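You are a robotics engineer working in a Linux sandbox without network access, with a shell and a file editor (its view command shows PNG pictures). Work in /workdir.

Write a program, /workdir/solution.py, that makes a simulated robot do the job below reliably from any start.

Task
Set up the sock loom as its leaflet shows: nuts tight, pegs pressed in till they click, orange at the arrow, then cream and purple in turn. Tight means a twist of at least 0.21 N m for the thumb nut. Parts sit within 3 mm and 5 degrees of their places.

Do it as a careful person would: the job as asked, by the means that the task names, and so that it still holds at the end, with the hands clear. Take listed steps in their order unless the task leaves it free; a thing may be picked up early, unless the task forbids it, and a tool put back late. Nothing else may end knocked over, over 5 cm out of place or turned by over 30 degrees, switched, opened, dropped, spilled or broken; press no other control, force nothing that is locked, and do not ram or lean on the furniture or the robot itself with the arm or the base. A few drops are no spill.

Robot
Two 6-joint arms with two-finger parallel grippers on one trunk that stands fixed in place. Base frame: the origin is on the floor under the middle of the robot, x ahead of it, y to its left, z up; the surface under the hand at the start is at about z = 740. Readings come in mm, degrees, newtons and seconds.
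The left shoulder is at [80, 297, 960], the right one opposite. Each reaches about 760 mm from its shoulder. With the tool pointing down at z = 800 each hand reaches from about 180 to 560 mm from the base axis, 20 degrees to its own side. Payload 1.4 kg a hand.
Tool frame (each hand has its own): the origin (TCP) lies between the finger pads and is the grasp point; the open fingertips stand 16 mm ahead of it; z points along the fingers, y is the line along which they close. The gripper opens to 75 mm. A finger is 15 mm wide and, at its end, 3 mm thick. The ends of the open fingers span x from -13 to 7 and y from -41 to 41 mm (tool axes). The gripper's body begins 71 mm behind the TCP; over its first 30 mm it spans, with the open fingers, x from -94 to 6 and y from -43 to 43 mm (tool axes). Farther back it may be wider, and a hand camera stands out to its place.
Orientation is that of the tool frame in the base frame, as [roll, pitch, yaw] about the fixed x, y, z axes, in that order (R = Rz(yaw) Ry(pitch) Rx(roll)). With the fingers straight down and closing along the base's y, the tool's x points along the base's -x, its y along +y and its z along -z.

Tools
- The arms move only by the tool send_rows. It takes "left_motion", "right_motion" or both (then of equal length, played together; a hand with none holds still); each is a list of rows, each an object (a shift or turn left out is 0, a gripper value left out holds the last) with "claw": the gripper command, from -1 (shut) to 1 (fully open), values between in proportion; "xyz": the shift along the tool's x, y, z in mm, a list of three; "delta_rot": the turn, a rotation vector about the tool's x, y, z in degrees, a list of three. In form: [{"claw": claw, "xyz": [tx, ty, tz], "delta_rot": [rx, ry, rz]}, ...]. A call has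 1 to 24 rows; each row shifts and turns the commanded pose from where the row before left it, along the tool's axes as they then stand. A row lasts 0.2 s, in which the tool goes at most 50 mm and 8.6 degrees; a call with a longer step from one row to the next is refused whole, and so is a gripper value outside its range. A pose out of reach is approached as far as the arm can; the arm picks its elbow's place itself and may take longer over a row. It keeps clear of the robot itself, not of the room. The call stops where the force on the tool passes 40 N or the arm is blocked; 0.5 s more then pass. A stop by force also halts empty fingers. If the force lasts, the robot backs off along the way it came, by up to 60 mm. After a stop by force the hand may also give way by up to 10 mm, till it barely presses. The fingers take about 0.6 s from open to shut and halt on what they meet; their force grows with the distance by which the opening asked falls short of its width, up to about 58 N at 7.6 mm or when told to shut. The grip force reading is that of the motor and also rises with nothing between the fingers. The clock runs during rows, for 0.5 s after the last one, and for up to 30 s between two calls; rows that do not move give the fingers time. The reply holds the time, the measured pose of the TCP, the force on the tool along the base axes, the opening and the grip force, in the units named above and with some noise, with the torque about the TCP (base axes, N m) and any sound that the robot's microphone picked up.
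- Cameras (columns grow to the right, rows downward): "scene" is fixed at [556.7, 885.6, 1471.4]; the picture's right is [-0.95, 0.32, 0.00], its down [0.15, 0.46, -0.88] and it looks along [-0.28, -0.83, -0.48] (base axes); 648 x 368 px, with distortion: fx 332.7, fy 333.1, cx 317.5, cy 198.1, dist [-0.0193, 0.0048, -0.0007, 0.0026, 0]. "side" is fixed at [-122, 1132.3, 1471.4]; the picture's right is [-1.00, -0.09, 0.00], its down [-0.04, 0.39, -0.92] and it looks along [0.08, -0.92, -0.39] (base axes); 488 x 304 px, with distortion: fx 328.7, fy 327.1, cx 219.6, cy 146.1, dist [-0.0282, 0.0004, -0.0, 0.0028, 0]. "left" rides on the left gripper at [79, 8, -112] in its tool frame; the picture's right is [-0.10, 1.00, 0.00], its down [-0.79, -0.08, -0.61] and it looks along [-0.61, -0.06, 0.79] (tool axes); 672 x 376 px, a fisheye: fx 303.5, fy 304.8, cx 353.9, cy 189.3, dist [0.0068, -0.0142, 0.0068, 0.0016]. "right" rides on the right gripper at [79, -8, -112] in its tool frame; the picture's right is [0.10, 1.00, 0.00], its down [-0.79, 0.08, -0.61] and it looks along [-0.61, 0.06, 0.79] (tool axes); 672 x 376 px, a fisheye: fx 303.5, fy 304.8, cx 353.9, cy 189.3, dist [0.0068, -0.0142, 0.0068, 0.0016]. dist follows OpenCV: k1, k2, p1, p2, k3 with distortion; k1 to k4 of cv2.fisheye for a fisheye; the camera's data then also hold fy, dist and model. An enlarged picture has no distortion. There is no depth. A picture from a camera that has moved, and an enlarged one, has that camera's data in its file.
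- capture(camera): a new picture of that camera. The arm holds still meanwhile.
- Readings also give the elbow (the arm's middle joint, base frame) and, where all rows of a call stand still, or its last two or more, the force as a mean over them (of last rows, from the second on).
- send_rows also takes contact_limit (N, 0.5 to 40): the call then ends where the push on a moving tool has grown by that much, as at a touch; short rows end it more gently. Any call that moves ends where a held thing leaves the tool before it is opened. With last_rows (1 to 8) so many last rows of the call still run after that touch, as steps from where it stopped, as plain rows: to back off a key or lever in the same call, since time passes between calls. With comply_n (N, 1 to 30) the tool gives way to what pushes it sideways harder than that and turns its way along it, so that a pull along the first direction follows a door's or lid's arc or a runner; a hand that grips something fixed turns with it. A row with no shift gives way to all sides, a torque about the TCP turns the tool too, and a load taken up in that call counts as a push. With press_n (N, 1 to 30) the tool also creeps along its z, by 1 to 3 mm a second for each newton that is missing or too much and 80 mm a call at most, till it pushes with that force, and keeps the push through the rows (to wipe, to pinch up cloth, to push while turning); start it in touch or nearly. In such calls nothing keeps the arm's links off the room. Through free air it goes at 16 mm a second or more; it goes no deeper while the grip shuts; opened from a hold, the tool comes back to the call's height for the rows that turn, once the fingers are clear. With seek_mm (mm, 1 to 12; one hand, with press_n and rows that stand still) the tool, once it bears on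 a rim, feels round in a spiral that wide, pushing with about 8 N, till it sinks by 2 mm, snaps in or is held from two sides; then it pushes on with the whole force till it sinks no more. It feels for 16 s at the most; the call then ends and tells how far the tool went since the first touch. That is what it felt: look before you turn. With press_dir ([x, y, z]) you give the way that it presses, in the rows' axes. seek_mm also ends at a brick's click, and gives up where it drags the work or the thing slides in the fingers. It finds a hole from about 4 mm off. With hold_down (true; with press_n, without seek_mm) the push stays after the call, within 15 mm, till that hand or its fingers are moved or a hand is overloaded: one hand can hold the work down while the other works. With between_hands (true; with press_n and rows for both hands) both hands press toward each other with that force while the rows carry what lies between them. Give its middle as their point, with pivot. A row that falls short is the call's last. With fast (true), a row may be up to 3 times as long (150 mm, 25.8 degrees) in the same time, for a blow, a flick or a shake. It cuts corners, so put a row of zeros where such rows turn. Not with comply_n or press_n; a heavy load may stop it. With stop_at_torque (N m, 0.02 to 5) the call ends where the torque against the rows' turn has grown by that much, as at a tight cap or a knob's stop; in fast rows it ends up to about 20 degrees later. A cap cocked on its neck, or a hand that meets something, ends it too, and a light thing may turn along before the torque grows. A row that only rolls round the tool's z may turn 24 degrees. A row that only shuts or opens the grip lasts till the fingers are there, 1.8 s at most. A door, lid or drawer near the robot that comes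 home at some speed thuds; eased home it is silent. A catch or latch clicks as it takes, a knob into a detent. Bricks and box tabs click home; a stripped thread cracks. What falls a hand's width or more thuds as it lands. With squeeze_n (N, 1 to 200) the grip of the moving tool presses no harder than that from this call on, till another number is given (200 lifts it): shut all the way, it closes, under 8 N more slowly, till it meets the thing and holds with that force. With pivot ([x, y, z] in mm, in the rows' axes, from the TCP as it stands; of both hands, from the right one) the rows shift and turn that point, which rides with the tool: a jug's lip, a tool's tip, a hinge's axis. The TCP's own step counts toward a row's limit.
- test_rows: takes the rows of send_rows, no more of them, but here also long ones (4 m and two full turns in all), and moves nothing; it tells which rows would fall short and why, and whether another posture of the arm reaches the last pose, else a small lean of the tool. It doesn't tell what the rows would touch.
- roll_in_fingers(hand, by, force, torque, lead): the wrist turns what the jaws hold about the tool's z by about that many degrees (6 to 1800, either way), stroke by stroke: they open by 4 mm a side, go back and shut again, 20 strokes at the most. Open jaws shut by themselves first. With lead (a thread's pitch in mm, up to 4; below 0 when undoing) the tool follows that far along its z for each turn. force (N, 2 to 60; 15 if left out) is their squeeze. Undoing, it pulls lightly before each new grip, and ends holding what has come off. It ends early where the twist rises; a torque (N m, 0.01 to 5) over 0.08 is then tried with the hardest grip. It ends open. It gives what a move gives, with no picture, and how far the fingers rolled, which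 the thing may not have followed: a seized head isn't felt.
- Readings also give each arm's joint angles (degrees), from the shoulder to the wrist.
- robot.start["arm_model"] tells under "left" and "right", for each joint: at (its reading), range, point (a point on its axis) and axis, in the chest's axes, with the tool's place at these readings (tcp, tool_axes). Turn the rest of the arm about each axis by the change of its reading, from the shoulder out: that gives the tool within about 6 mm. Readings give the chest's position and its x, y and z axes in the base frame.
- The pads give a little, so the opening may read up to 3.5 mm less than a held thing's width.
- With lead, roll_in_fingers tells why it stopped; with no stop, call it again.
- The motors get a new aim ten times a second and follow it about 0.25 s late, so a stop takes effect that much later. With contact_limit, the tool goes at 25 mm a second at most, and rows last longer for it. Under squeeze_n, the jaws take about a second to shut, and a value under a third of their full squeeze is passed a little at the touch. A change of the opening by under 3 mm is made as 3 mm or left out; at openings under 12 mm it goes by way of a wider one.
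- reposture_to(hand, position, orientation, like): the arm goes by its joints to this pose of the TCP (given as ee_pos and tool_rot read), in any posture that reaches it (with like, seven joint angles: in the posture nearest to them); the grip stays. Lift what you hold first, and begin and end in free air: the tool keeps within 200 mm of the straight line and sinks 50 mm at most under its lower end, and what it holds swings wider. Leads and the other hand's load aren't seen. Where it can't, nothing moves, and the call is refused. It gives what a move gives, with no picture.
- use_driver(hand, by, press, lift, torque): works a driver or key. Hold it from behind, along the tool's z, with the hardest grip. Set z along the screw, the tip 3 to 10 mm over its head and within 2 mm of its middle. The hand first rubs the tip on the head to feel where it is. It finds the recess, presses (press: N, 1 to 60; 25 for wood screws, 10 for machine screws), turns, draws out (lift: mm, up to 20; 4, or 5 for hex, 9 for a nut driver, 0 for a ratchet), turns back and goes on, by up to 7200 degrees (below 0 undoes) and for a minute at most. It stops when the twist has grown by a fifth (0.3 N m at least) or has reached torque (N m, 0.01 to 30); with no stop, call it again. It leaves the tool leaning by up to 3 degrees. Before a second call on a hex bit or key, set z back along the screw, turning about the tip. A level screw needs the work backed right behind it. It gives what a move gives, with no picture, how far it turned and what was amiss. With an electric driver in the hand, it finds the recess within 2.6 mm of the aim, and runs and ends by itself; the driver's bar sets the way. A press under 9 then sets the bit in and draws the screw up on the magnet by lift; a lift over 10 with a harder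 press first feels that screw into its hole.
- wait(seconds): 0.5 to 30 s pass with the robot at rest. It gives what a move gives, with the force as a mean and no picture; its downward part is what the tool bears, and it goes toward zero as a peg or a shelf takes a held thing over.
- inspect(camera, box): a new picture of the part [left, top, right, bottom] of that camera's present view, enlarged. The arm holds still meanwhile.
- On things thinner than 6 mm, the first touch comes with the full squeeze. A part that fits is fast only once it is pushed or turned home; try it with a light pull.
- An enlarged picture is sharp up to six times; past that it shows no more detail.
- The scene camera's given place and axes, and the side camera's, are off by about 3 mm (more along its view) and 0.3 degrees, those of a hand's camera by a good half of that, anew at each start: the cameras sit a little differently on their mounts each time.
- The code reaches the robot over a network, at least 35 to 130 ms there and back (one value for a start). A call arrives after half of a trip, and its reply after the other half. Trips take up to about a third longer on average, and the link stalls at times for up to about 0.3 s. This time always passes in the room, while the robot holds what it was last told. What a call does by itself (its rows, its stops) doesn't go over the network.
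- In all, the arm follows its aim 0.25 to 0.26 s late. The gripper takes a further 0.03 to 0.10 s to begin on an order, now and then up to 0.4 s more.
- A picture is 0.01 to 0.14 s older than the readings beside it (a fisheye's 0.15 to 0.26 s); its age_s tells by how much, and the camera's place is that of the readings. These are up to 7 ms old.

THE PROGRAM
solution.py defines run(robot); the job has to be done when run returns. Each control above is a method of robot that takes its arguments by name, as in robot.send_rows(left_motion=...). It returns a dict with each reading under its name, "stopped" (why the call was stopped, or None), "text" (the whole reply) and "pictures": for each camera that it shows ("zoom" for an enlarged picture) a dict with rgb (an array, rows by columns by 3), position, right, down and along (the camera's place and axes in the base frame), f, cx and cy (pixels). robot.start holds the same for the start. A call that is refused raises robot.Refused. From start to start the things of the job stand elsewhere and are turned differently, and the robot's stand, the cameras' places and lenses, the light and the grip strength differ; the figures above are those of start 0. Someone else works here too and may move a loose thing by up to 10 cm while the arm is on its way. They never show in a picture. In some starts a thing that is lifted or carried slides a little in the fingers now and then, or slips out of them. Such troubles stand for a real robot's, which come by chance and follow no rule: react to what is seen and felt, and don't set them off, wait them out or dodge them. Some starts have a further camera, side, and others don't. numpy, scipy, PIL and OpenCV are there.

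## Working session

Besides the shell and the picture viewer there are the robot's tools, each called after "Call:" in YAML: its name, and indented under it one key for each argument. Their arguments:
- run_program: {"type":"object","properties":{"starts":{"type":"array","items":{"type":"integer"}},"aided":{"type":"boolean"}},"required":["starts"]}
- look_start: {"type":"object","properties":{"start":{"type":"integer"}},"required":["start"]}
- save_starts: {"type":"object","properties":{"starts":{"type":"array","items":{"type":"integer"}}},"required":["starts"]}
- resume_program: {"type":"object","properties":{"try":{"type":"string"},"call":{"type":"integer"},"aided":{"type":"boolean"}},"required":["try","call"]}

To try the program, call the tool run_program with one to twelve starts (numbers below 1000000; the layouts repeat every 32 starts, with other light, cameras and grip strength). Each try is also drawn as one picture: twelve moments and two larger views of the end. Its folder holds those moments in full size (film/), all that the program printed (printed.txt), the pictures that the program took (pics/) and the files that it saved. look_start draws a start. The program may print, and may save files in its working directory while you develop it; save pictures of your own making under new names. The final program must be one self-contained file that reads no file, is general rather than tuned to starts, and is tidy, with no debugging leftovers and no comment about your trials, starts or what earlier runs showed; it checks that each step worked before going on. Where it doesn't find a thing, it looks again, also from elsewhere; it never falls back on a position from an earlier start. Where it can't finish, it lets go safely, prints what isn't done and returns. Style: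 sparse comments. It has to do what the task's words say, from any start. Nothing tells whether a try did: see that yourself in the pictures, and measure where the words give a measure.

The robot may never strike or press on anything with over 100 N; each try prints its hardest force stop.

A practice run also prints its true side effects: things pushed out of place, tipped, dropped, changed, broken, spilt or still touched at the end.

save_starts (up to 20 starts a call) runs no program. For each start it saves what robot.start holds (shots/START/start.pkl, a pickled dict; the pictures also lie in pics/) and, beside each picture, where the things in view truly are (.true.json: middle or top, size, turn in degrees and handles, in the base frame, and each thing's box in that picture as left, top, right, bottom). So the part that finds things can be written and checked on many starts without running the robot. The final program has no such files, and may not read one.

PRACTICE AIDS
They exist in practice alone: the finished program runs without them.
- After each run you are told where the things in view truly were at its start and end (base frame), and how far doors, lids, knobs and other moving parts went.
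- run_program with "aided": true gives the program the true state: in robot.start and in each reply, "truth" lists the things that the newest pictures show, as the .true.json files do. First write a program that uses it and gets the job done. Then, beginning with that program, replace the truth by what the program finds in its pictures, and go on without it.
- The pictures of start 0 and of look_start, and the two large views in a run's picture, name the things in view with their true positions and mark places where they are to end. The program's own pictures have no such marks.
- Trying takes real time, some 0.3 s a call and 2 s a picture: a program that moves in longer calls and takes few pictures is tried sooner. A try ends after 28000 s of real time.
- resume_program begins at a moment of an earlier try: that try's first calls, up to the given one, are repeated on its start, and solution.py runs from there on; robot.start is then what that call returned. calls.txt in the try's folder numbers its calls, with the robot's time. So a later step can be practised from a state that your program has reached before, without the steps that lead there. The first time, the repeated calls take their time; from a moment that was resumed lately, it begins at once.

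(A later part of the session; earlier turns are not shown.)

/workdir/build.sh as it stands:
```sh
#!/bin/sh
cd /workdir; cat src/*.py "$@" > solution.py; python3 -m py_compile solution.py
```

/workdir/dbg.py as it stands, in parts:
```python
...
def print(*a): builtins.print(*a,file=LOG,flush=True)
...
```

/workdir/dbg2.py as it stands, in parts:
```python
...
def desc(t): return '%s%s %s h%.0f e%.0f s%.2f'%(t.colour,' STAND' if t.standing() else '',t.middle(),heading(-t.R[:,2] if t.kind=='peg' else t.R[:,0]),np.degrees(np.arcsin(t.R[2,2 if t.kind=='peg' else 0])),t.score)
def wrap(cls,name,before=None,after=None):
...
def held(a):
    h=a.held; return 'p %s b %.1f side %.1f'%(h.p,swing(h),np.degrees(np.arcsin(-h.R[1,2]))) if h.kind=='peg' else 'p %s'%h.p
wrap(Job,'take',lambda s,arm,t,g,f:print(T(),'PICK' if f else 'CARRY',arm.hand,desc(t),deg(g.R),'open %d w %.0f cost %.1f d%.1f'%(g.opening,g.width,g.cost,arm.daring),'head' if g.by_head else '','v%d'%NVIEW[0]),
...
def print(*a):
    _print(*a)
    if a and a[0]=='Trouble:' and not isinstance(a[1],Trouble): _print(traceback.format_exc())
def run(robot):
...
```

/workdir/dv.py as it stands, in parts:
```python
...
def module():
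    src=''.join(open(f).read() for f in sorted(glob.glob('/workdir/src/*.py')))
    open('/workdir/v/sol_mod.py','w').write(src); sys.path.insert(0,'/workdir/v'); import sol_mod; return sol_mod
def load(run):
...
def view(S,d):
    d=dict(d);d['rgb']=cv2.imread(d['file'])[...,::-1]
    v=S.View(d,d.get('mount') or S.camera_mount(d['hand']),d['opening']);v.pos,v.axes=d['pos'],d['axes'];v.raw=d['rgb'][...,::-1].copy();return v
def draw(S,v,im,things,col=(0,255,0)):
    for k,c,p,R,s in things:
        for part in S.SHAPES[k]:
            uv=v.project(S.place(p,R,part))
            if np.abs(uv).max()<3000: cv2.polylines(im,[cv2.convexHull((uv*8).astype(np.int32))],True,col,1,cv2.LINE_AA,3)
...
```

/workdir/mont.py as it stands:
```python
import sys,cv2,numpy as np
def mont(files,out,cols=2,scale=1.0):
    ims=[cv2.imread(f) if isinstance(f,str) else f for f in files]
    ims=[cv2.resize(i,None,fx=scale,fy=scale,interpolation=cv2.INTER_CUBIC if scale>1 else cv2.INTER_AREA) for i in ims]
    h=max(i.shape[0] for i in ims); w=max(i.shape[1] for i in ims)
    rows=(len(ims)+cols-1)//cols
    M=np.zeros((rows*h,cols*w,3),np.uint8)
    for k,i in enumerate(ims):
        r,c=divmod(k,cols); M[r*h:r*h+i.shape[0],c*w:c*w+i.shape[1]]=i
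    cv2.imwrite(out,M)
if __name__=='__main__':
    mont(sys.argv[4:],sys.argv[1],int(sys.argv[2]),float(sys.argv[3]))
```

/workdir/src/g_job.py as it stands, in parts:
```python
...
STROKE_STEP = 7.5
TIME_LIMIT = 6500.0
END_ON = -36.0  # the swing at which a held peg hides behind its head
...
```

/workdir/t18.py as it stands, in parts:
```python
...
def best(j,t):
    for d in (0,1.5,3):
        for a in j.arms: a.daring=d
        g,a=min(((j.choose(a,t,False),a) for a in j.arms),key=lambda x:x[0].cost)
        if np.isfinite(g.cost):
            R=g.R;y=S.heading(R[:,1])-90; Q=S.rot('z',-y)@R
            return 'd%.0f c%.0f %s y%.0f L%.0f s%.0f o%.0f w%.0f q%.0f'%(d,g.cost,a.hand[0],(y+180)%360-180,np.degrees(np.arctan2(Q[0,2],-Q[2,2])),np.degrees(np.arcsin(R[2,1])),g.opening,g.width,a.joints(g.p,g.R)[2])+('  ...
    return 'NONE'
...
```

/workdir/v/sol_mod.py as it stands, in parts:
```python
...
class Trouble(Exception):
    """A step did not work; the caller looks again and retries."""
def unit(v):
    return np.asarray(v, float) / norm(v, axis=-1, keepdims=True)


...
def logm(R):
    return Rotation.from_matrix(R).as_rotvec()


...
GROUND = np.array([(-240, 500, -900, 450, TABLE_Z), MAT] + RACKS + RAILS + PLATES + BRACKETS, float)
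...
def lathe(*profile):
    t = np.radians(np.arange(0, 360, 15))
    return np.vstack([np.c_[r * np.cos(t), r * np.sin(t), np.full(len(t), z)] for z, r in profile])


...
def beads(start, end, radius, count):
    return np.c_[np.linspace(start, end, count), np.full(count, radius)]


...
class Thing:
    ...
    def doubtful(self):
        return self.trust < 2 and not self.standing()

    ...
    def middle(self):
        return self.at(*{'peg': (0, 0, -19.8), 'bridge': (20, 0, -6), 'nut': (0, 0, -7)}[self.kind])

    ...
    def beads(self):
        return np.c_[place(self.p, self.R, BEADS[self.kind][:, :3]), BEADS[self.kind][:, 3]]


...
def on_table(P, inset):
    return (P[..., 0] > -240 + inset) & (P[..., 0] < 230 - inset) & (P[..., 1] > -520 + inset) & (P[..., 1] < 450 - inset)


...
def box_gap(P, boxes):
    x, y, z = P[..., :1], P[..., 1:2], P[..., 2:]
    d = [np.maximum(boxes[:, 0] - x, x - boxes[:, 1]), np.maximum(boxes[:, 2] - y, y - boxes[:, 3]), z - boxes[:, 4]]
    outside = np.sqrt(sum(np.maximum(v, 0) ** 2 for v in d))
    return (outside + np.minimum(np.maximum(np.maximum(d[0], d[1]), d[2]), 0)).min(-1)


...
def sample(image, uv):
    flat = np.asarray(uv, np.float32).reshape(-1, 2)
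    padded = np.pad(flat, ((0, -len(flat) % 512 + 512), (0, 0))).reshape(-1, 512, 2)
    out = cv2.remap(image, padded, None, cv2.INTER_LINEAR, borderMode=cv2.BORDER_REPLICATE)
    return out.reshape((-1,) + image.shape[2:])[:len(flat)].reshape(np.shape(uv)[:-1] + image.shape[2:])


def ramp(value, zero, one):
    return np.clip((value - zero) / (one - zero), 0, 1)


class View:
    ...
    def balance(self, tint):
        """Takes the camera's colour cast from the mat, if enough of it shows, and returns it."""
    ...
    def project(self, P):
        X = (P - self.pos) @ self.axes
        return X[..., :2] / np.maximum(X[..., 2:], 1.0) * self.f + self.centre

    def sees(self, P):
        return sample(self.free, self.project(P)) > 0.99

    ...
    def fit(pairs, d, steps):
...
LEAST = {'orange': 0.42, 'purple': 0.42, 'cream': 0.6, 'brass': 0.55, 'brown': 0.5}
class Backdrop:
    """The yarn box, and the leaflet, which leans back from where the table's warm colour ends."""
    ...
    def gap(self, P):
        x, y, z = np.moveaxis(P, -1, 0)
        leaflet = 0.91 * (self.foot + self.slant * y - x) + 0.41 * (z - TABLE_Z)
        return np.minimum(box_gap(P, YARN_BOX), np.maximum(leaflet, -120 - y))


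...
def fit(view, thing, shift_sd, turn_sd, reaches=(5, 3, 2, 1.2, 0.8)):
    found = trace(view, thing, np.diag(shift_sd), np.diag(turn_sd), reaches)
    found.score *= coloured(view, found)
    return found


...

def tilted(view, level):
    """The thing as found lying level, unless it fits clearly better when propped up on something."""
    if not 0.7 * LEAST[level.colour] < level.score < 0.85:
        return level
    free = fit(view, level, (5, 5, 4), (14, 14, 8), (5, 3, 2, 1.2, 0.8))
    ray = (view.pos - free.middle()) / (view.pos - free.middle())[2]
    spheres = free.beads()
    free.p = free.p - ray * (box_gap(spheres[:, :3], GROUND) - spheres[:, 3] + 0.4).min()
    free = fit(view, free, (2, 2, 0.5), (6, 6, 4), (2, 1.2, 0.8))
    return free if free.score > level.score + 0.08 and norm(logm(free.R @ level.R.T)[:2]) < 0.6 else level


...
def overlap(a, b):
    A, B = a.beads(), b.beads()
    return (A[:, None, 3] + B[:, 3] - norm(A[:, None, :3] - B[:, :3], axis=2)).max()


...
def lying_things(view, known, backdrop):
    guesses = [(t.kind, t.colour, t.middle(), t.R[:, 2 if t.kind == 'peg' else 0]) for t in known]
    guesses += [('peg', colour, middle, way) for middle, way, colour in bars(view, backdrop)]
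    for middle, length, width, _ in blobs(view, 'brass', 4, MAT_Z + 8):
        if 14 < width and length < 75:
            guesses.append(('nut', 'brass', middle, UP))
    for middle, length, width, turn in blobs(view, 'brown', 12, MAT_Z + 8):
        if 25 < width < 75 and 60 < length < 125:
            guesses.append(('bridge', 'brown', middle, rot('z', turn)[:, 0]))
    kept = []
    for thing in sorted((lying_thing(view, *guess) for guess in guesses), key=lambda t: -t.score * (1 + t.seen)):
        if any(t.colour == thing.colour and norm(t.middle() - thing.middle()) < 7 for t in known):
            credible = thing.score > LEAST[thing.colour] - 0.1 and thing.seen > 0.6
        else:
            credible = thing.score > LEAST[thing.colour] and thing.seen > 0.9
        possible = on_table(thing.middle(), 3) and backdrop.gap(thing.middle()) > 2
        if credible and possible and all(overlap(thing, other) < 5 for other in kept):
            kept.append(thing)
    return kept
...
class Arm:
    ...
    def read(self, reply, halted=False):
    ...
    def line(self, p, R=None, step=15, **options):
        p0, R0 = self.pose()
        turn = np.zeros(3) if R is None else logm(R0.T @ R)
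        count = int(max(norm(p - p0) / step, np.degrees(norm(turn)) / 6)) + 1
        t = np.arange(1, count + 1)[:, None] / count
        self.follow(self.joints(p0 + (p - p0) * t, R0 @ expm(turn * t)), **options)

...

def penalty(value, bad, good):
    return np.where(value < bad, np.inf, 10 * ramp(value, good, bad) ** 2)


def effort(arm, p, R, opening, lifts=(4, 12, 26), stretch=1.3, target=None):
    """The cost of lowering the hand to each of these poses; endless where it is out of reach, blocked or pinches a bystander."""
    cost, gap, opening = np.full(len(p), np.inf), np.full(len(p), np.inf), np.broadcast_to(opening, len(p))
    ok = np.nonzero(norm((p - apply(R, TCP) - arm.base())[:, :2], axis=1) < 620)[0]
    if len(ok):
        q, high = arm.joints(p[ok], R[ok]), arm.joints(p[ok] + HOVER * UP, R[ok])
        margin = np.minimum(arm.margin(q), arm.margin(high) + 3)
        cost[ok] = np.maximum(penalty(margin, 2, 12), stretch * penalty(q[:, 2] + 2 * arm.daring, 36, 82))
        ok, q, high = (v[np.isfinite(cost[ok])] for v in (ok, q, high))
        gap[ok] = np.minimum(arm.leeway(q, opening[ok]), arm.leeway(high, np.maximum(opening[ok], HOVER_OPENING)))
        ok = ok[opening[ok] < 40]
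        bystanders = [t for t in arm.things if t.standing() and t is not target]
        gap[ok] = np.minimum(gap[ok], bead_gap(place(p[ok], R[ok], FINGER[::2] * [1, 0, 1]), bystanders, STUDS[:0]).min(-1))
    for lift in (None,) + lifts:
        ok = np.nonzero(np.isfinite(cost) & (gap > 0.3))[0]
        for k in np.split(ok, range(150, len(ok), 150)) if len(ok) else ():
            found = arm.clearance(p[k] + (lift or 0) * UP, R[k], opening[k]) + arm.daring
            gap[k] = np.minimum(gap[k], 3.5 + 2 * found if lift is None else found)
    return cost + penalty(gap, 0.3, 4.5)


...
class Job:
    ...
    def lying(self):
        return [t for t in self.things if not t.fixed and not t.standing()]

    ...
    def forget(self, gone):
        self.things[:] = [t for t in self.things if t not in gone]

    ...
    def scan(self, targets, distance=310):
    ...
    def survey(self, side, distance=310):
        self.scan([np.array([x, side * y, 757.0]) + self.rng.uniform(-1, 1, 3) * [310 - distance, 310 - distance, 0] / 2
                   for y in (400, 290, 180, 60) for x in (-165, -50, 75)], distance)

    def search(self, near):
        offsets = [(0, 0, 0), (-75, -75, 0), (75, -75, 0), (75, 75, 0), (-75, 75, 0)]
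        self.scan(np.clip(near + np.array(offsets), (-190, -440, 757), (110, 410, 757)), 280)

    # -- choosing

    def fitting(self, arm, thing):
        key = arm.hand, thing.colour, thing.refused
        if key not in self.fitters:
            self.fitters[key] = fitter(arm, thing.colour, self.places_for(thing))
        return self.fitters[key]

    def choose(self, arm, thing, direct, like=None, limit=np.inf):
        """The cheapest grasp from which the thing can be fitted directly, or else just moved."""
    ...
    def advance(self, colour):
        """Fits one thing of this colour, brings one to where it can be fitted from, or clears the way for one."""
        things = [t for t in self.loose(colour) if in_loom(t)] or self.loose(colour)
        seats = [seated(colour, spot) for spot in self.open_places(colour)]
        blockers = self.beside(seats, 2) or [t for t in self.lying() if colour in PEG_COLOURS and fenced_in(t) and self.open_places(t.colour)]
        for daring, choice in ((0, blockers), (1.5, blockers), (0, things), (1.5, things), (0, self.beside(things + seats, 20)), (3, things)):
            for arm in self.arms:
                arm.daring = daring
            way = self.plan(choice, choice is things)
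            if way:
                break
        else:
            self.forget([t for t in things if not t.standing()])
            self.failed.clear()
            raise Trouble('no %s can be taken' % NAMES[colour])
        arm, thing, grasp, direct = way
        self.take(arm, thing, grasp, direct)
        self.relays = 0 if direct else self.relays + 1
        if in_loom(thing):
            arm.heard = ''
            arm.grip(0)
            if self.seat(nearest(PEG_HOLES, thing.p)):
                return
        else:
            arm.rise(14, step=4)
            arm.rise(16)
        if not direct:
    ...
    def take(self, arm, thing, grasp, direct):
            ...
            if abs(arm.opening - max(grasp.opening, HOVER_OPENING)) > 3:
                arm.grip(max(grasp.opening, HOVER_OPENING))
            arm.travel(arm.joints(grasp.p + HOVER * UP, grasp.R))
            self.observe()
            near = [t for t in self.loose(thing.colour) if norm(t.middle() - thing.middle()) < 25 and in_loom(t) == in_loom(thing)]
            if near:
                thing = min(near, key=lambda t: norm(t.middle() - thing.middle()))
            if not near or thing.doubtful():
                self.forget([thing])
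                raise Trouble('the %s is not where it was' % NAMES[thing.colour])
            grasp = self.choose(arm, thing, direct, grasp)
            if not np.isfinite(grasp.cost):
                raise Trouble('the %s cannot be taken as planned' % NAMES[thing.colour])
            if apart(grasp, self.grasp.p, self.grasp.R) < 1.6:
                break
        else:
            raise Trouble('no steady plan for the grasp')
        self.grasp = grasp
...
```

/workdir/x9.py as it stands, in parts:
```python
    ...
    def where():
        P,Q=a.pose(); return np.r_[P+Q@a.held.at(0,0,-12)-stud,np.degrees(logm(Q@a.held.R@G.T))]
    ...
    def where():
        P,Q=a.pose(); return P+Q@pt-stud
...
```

View /workdir/v/a.png

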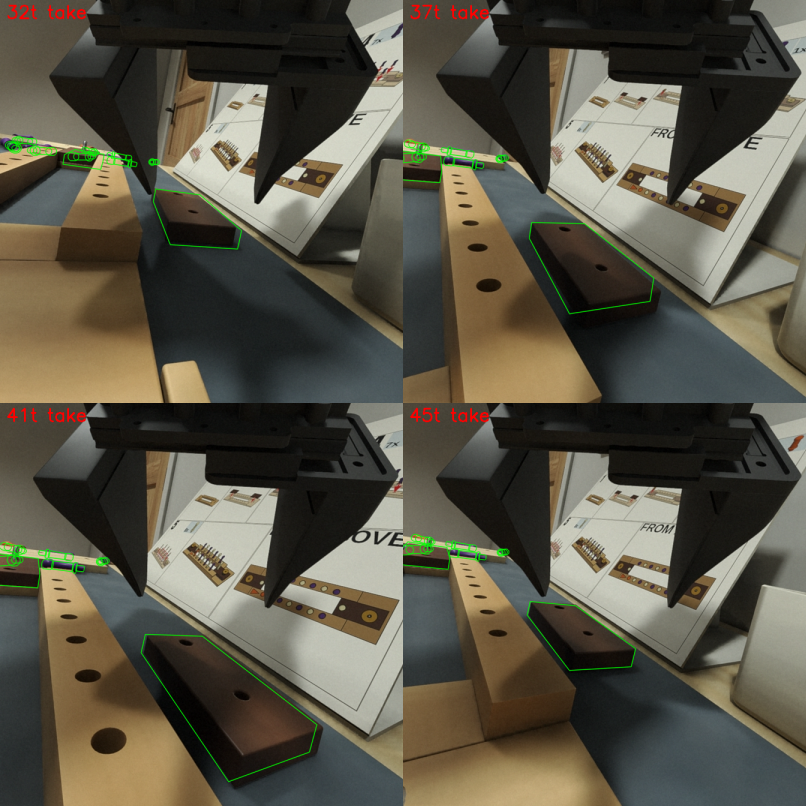

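```bash
cd /workdir && cat > t20.py <<'E'
# show views of several runs with the things known before / after: t20.py cols scale run:idx ...
import dv,numpy as np,cv2,sys,pickle
from mont import mont
S=dv.module()
ims=[];cache={}
for a in sys.argv[3:]:
    run,i=a.split(':'); i=int(i)
    V=cache.setdefault(run,None) or dv.load(run); cache[run]=V
    d=V[i]; v=dv.view(S,d); im=v.raw
    dv.draw(S,v,im,[t for t in V[i-1]['things'] if t[1]],(0,0,255)); dv.draw(S,v,im,[t for t in d['things'] if t[1]])
    im=im[::-1,::-1].copy(); cv2.putText(im,'%s h%d'%(a[9:],d['holes']),(10,30),0,1,(0,255,255),2); ims.append(im)
mont(ims,'v/a.png',int(sys.argv[1]),float(sys.argv[2]))
E
python3 t20.py 3 0.55 033_start9:25 033_start9:29 033_start9:33 033_start9:37 033_start5:31 033_start69:29 033_start9:45 033_start9:63 033_start6:35
```

```text
(no output)
```

View /workdir/v/a.png

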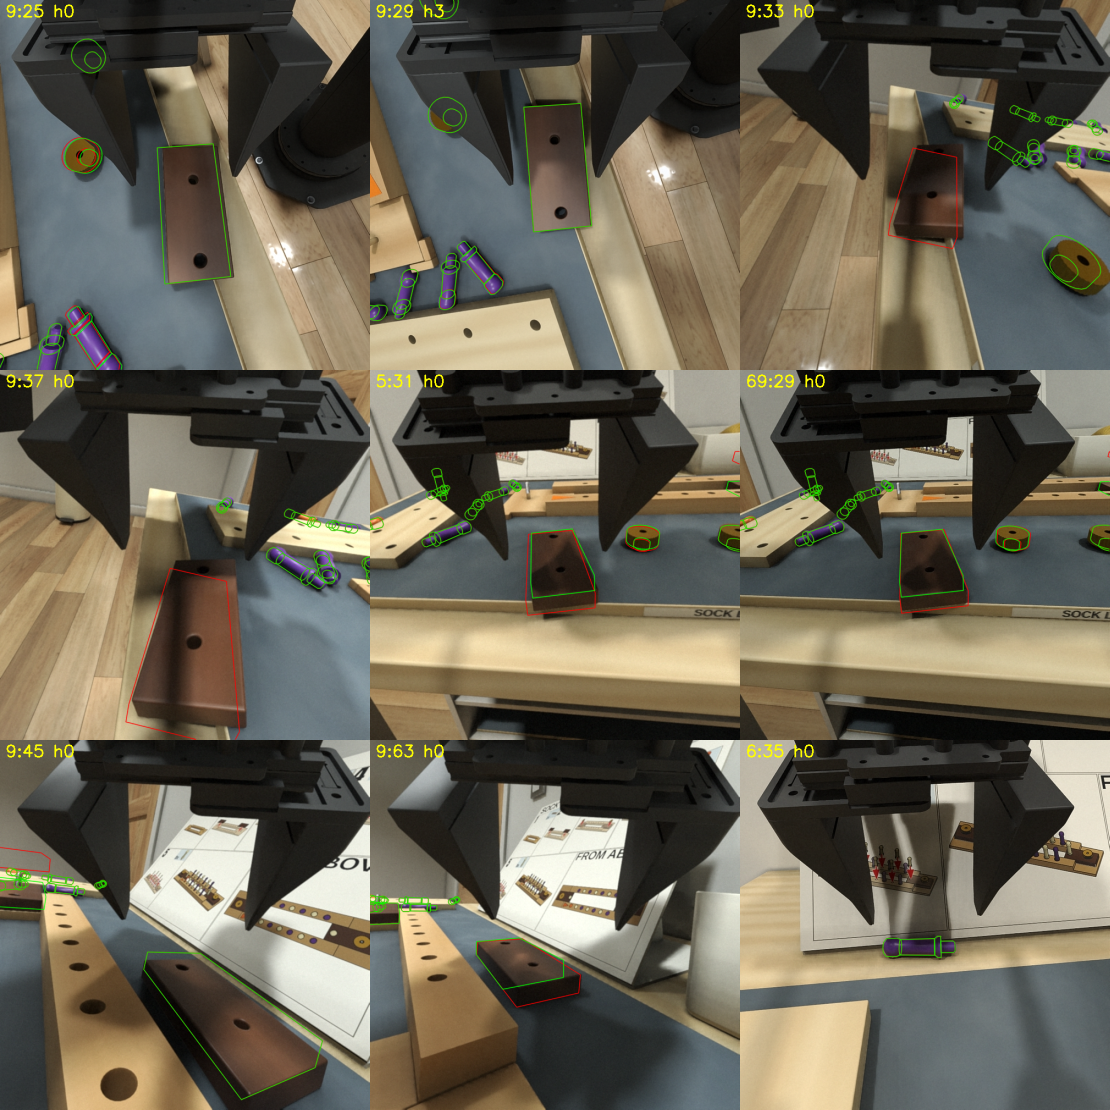

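```bash
cd /workdir && cat > t21.py <<'E'
# orthophotos of the board's corners at z=750
import dv,numpy as np,cv2,sys
from mont import mont
S=dv.module()
from sol_mod import *
ims=[]
for run in ('033_start9','033_start5'):
  V=dv.load(run)
  for cx,cy in ((-199,409),(-199,-409),(139,409),(139,-409)):
    c=np.array([cx,cy,750.]); best=None
    for d in V[:26]:
        if d['holes']<4: continue
        v=dv.view(S,d)
        if v.sees(c+lathe((0,15))).all():
            s=-((v.pos-c)[:2]*np.sign([cx,cy])).max()/300+unit(v.pos-c)[2]   # from inside, so that side faces are hidden
            if best is None or s>best[0]: best=s,v,d
    if best is None: continue
    _,v,d=best
    X,Y=np.meshgrid(np.arange(-25,25,.2),np.arange(-25,25,.2)); P=c+np.stack([X,Y,0*X],-1)
    im=sample(v.raw,v.project(P)).copy()
    for k in range(-20,21,5): cv2.line(im,(125+5*k,120),(125+5*k,130),(0,0,255),1); cv2.line(im,(120,125+5*k),(130,125+5*k),(0,0,255),1)
    cv2.putText(im,'%d,%d cam %s'%(cx,cy,(v.pos-c).astype(int)),(2,12),0,.4,(0,255,255),1); ims.append(im)
mont(ims,'v/a.png',4,1)
E
python3 t21.py
```

```text
(no output)
```

View /workdir/v/a.png

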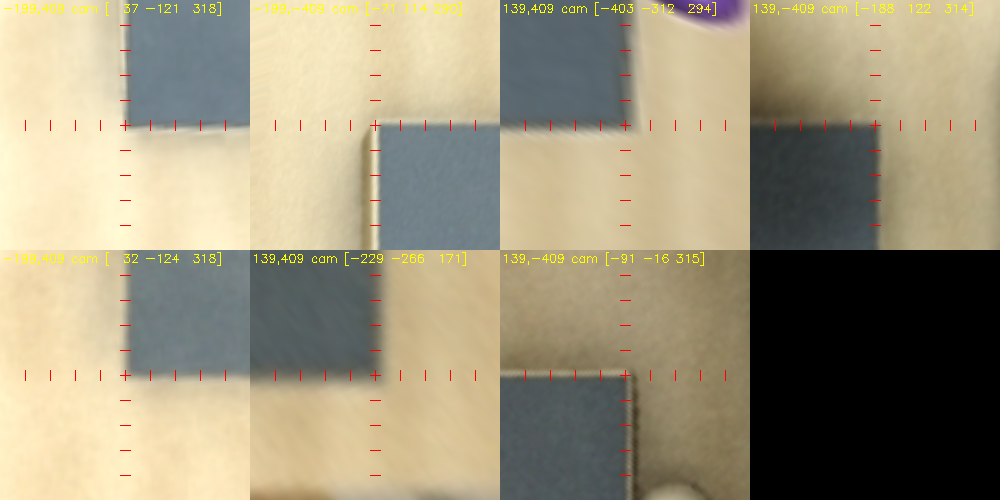

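```bash
cd /workdir && mkdir -p old/src_ctx12 && cp src/*.py old/src_ctx12/ && python3 - <<'E'
def sub(f,a,b):
    s=open('src/'+f).read(); assert s.count(a)==1,(f,a,s.count(a)); open('src/'+f,'w').write(s.replace(a,b))
sub('d_find.py','''def tilted(view, level):
    """The thing as found lying level, unless it fits clearly better when propped up on something."""
    if not 0.7 * LEAST[level.colour] < level.score < 0.85:
        return level
    free = fit(view, level, (5, 5, 4), (14, 14, 8), (5, 3, 2, 1.2, 0.8))
    ray = (view.pos - free.middle()) / (view.pos - free.middle())[2]
    spheres = free.beads()
    free.p = free.p - ray * (box_gap(spheres[:, :3], GROUND) - spheres[:, 3] + 0.4).min()
    free = fit(view, free, (2, 2, 0.5), (6, 6, 4), (2, 1.2, 0.8))
    return free if free.score > level.score + 0.08 and norm(logm(free.R @ level.R.T)[:2]) < 0.6 else level
''','''def ground_gap(thing):
    spheres = thing.beads()
    return (box_gap(spheres[:, :3], GROUND) - spheres[:, 3] + 0.4).min()


def tilted(view, level):
    """The thing as found lying level, unless it fits clearly better when propped up on something."""
    if not 0.7 * LEAST[level.colour] < level.score < 0.85:
        return level
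    free = level
    for _ in range(1 + (ground_gap(level) < -6)):
        free = fit(view, free, (5, 5, 4), (14, 14, 8), (5, 3, 2, 1.2, 0.8))
        free.p = free.p - (view.pos - free.middle()) / (view.pos - free.middle())[2] * ground_gap(free)
    free = fit(view, free, (2, 2, 0.5), (6, 6, 4), (2, 1.2, 0.8))
    lead = 0.08 if ground_gap(level) > -6 else -0.1
    return free if free.score > level.score + lead and norm(logm(free.R @ level.R.T)[:2]) < 0.6 else level
''')
sub('d_find.py',"        possible = on_table(thing.middle(), 3) and backdrop.gap(thing.middle()) > 2\n        if credible and possible and",
"        possible = on_table(thing.middle(), 3) and backdrop.gap(thing.middle()) > 2\n        if credible and possible and unit(view.pos - thing.middle())[2] > 0.55 and")
# daring only widens what is allowed
sub('f_plan.py','''def penalty(value, bad, good):
    return np.where(value < bad, np.inf, 10 * ramp(value, good, bad) ** 2)
''','''def penalty(value, bad, good, slack=0.0):
    return np.where(value < bad - slack, np.inf, 10 * (np.maximum(good - value, 0) / (good - bad)) ** 2)
''')
sub('f_plan.py',"penalty(q[:, 2] + 2 * arm.daring, 36, 82)","penalty(q[:, 2], 36, 82, 3 + 2 * arm.daring)")
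sub('f_plan.py',"(gap > 0.3))[0]","(gap > 0.3 - arm.daring))[0]")
sub('f_plan.py',"R[k], opening[k]) + arm.daring\n","R[k], opening[k])\n")
sub('f_plan.py',"return cost + penalty(gap, 0.3, 4.5)","return cost + penalty(gap, 0.3, 4.5, arm.daring)")
sub('g_job.py',"                arm.daring = daring\n","                arm.daring = max(daring, min(3, self.relays // 2 * 1.5))\n")
sub('g_job.py','''        self.take(arm, thing, grasp, direct)
        self.relays = 0 if direct else self.relays + 1
''','''        if thing.doubtful():
            return self.confirm(thing)
        arm.daring += 0.7
        self.take(arm, thing, grasp, direct)
        self.relays = self.relays + 1 if choice is things and not direct else 0
''')
sub('g_job.py','''    # -- choosing
''','''    def confirm(self, thing):
        """Takes a second look at something seen only once, and forgets it unless it shows again."""
        self.scan([thing.middle()], 260)
        self.forget([t for t in self.lying() if t.doubtful() and overlap(t, thing) > 5])

    # -- choosing
''')
sub('g_job.py','''                self.forget([thing])
                raise Trouble('the %s is not where it was' ''','''                self.forget([thing] * (not near))
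                raise Trouble('the %s is not where it was' ''')
E
grep -n "leeway\|penalty(" src/f_plan.py | cut -c1-170
cat > t22.py <<'E'
import dv,numpy as np,glob,sys
S=dv.module()
from sol_mod import *
np.set_printoptions(precision=0,suppress=True,linewidth=170)
for run in sys.argv[1:]:
    V=dv.load(run); out=[]
    for d in V[8:42]:
        if d['holes']<0 or d['held']: continue
        view=dv.view(S,d); view.balance(d['tint'])
        if not view.sees(np.array([-204,160,756.])) or d['t']>(260 if run[-2:]=='t9' else 160 if run[-2:]=='41' else 112): continue
        T=[t for t in lying_things(view,[],Backdrop()) if t.kind=='bridge' and t.p[0]<-150]
        out.append('%d:'%d['n']+' '.join('%s t%.0f s%.2f'%(t.middle(),np.degrees(np.arccos(t.R[2,2])),t.score) for t in T))
    print(run,out)
E
python3 t22.py 033_start9 033_start41 033_start73 033_start105
```

```text
13:def penalty(value, bad, good, slack=0.0):
24:        cost[ok] = np.maximum(penalty(margin, 2, 12), stretch * penalty(q[:, 2], 36, 82, 3 + 2 * arm.daring))
26:        gap[ok] = np.minimum(arm.leeway(q, opening[ok]), arm.leeway(high, np.maximum(opening[ok], HOVER_OPENING)))
35:    return cost + penalty(gap, 0.3, 4.5, arm.daring)
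112:    cost, yaw = (v.reshape(len(holes), len(leans), -1) for v in (cost + penalty(lean, -12, 10), yaw))
150:        return np.minimum(np.where(as_is < 99, as_is, np.inf), swiped + penalty(np.minimum(b + 100, 112 - b), 0, 30))
187:    cost = penalty(room, 9, 16) + (first.clip(30) - 30) ** 2 / 120 + 0.25 * (last - s * (lean - goal)) + (last.clip(None, 0) / 14) ** 2
226:    cost = penalty(room, 5, 20) / 2
033_start9 ['21:[-203.  160.  756.] t19 s0.82', '23:[-203.  160.  756.] t15 s0.80', '25:', '26:[-203.  160.  756.] t1 s0.74', '27:[-203.  160.  757.] t2 s0.65', '28:[-204.  160.  755.] t21 s0.76', '29:', '30:[-203.  160.  756.] t4 s0.80', '31:[-202.  159.  757.] t7 s0.64', '33:', '34:[-203.  160.  758.] t10 s0.63', '36:[-202.  160.  759.] t19 s0.67', '37:', '38:[-204.  160.  755.] t23 s0.94', '39:[-203.  160.  756.] t20 s0.81', '40:', '41:[-203.  159.  755.] t18 s0.91']
033_start41 ['21:[-202.  159.  760.] t9 s0.74', '23:[-203.  160.  756.] t15 s0.76', '25:', '26:[-203.  161.  756.] t22 s0.81', '27:[-202.  160.  759.] t14 s0.69', '28:[-204.  160.  755.] t21 s0.79', '29:', '30:[-203.  160.  756.] t4 s0.78', '32:[-203.  160.  755.] t19 s0.93', '33:[-203.  160.  755.] t19 s0.89']
033_start73 ['20:[-204.  160.  755.] t22 s0.83', '22:']
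033_start105 ['20:[-202.  160.  758.] t5 s0.67', '22:']
```

```bash
cd /workdir && sed -i 's/^TIME_LIMIT = 6500.0/TIME_LIMIT = 8000.0/' src/g_job.py && sed -i "s/np.degrees(np.arcsin(-h.R\[1,2\]))/np.degrees(np.arcsin(np.clip(-h.R[1,2],-1,1)))/" dbg2.py && cat >> dbg2.py <<'E'
wrap(Job,'confirm',None,lambda s,r,t:print('   confirm',desc(t),any(overlap(u,t)>5 for u in s.lying()),T()))
E
sed -i "s/^    if a and a\[0\]=='Trouble:' and not isinstance(a\[1\],Trouble)/    if a and a[0]=='Trouble:' and not isinstance(a[1],Trouble)/" dbg2.py; (timeout 500 python3 t18.py b | tail -12; timeout 300 python3 t18.py p | tail -8) 2>&1 | cut -c1-200
```

```text
(540, -40) (113, -160, 113) d0 c11 r y-47 L50 s9 o60 w43 q64 al34
(540, -40) (110, 60, 90) d0 c13 l y-70 L50 s9 o72 w43 q56 al35
(540, -40) (110, 120, 80) d0 c17 l y-65 L50 s9 o72 w43 q64 al-26
(540, -40) (100, 0, 90) d0 c14 r y70 L40 s-9 o60 w43 q50 al-33
(540, -140) (94, -55, 87) d0 c10 r y67 L40 s-9 o60 w43 q64 al27
(540, -140) (94, -55, 110) d0 c10 r y-50 L40 s9 o72 w43 q62 al-27
(540, -140) (100, -130, 90) d0 c11 r y70 L50 s-9 o60 w43 q64 al26
(540, -140) (105, -130, 70) d0 c8 r y50 L40 s-9 o60 w43 q75 al-33
(540, -140) (113, -160, 113) d0 c8 r y-47 L40 s9 o72 w43 q72 al33
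(540, -140) (110, 60, 90) d0 c14 r y70 L40 s-9 o72 w43 q49 al-33
(540, -140) (110, 120, 80) d0 c13 r y60 L40 s-9 o72 w43 q51 al-33
(540, -140) (100, 0, 90) d0 c11 r y70 L40 s-9 o60 w43 q59 al-33
(390, -90) (153, -284, 95) d0 c2 r y-3 L40 s-1 o67 w51 q111
(390, -90) (164, -330, 90) d0 c14 r y0 L40 s-1 o59 w51 q106
(390, -90) (147, -300, 90) d0 c3 r y0 L40 s-1 o67 w51 q110
(390, -90) (147, -200, 90) d0 c3 r y0 L40 s-1 o67 w51 q113
(390, -90) (176, 225, 90) d0 c1 l y0 L30 s-1 o67 w51 q81
(390, -90) (147, 280, 90) d0 c1 l y0 L20 s-1 o67 w51 q81
(390, -90) (160, 300, 50) d0 c1 l y50 L29 s-0 o26 w10 q76
(390, -90) (155, -220, 45) d0 c10 r y48 L41 s-18 o19 w10 q115
```

```bash
cd /workdir
./build.sh dbg.py dbg2.py
```

```text
(no output)
```

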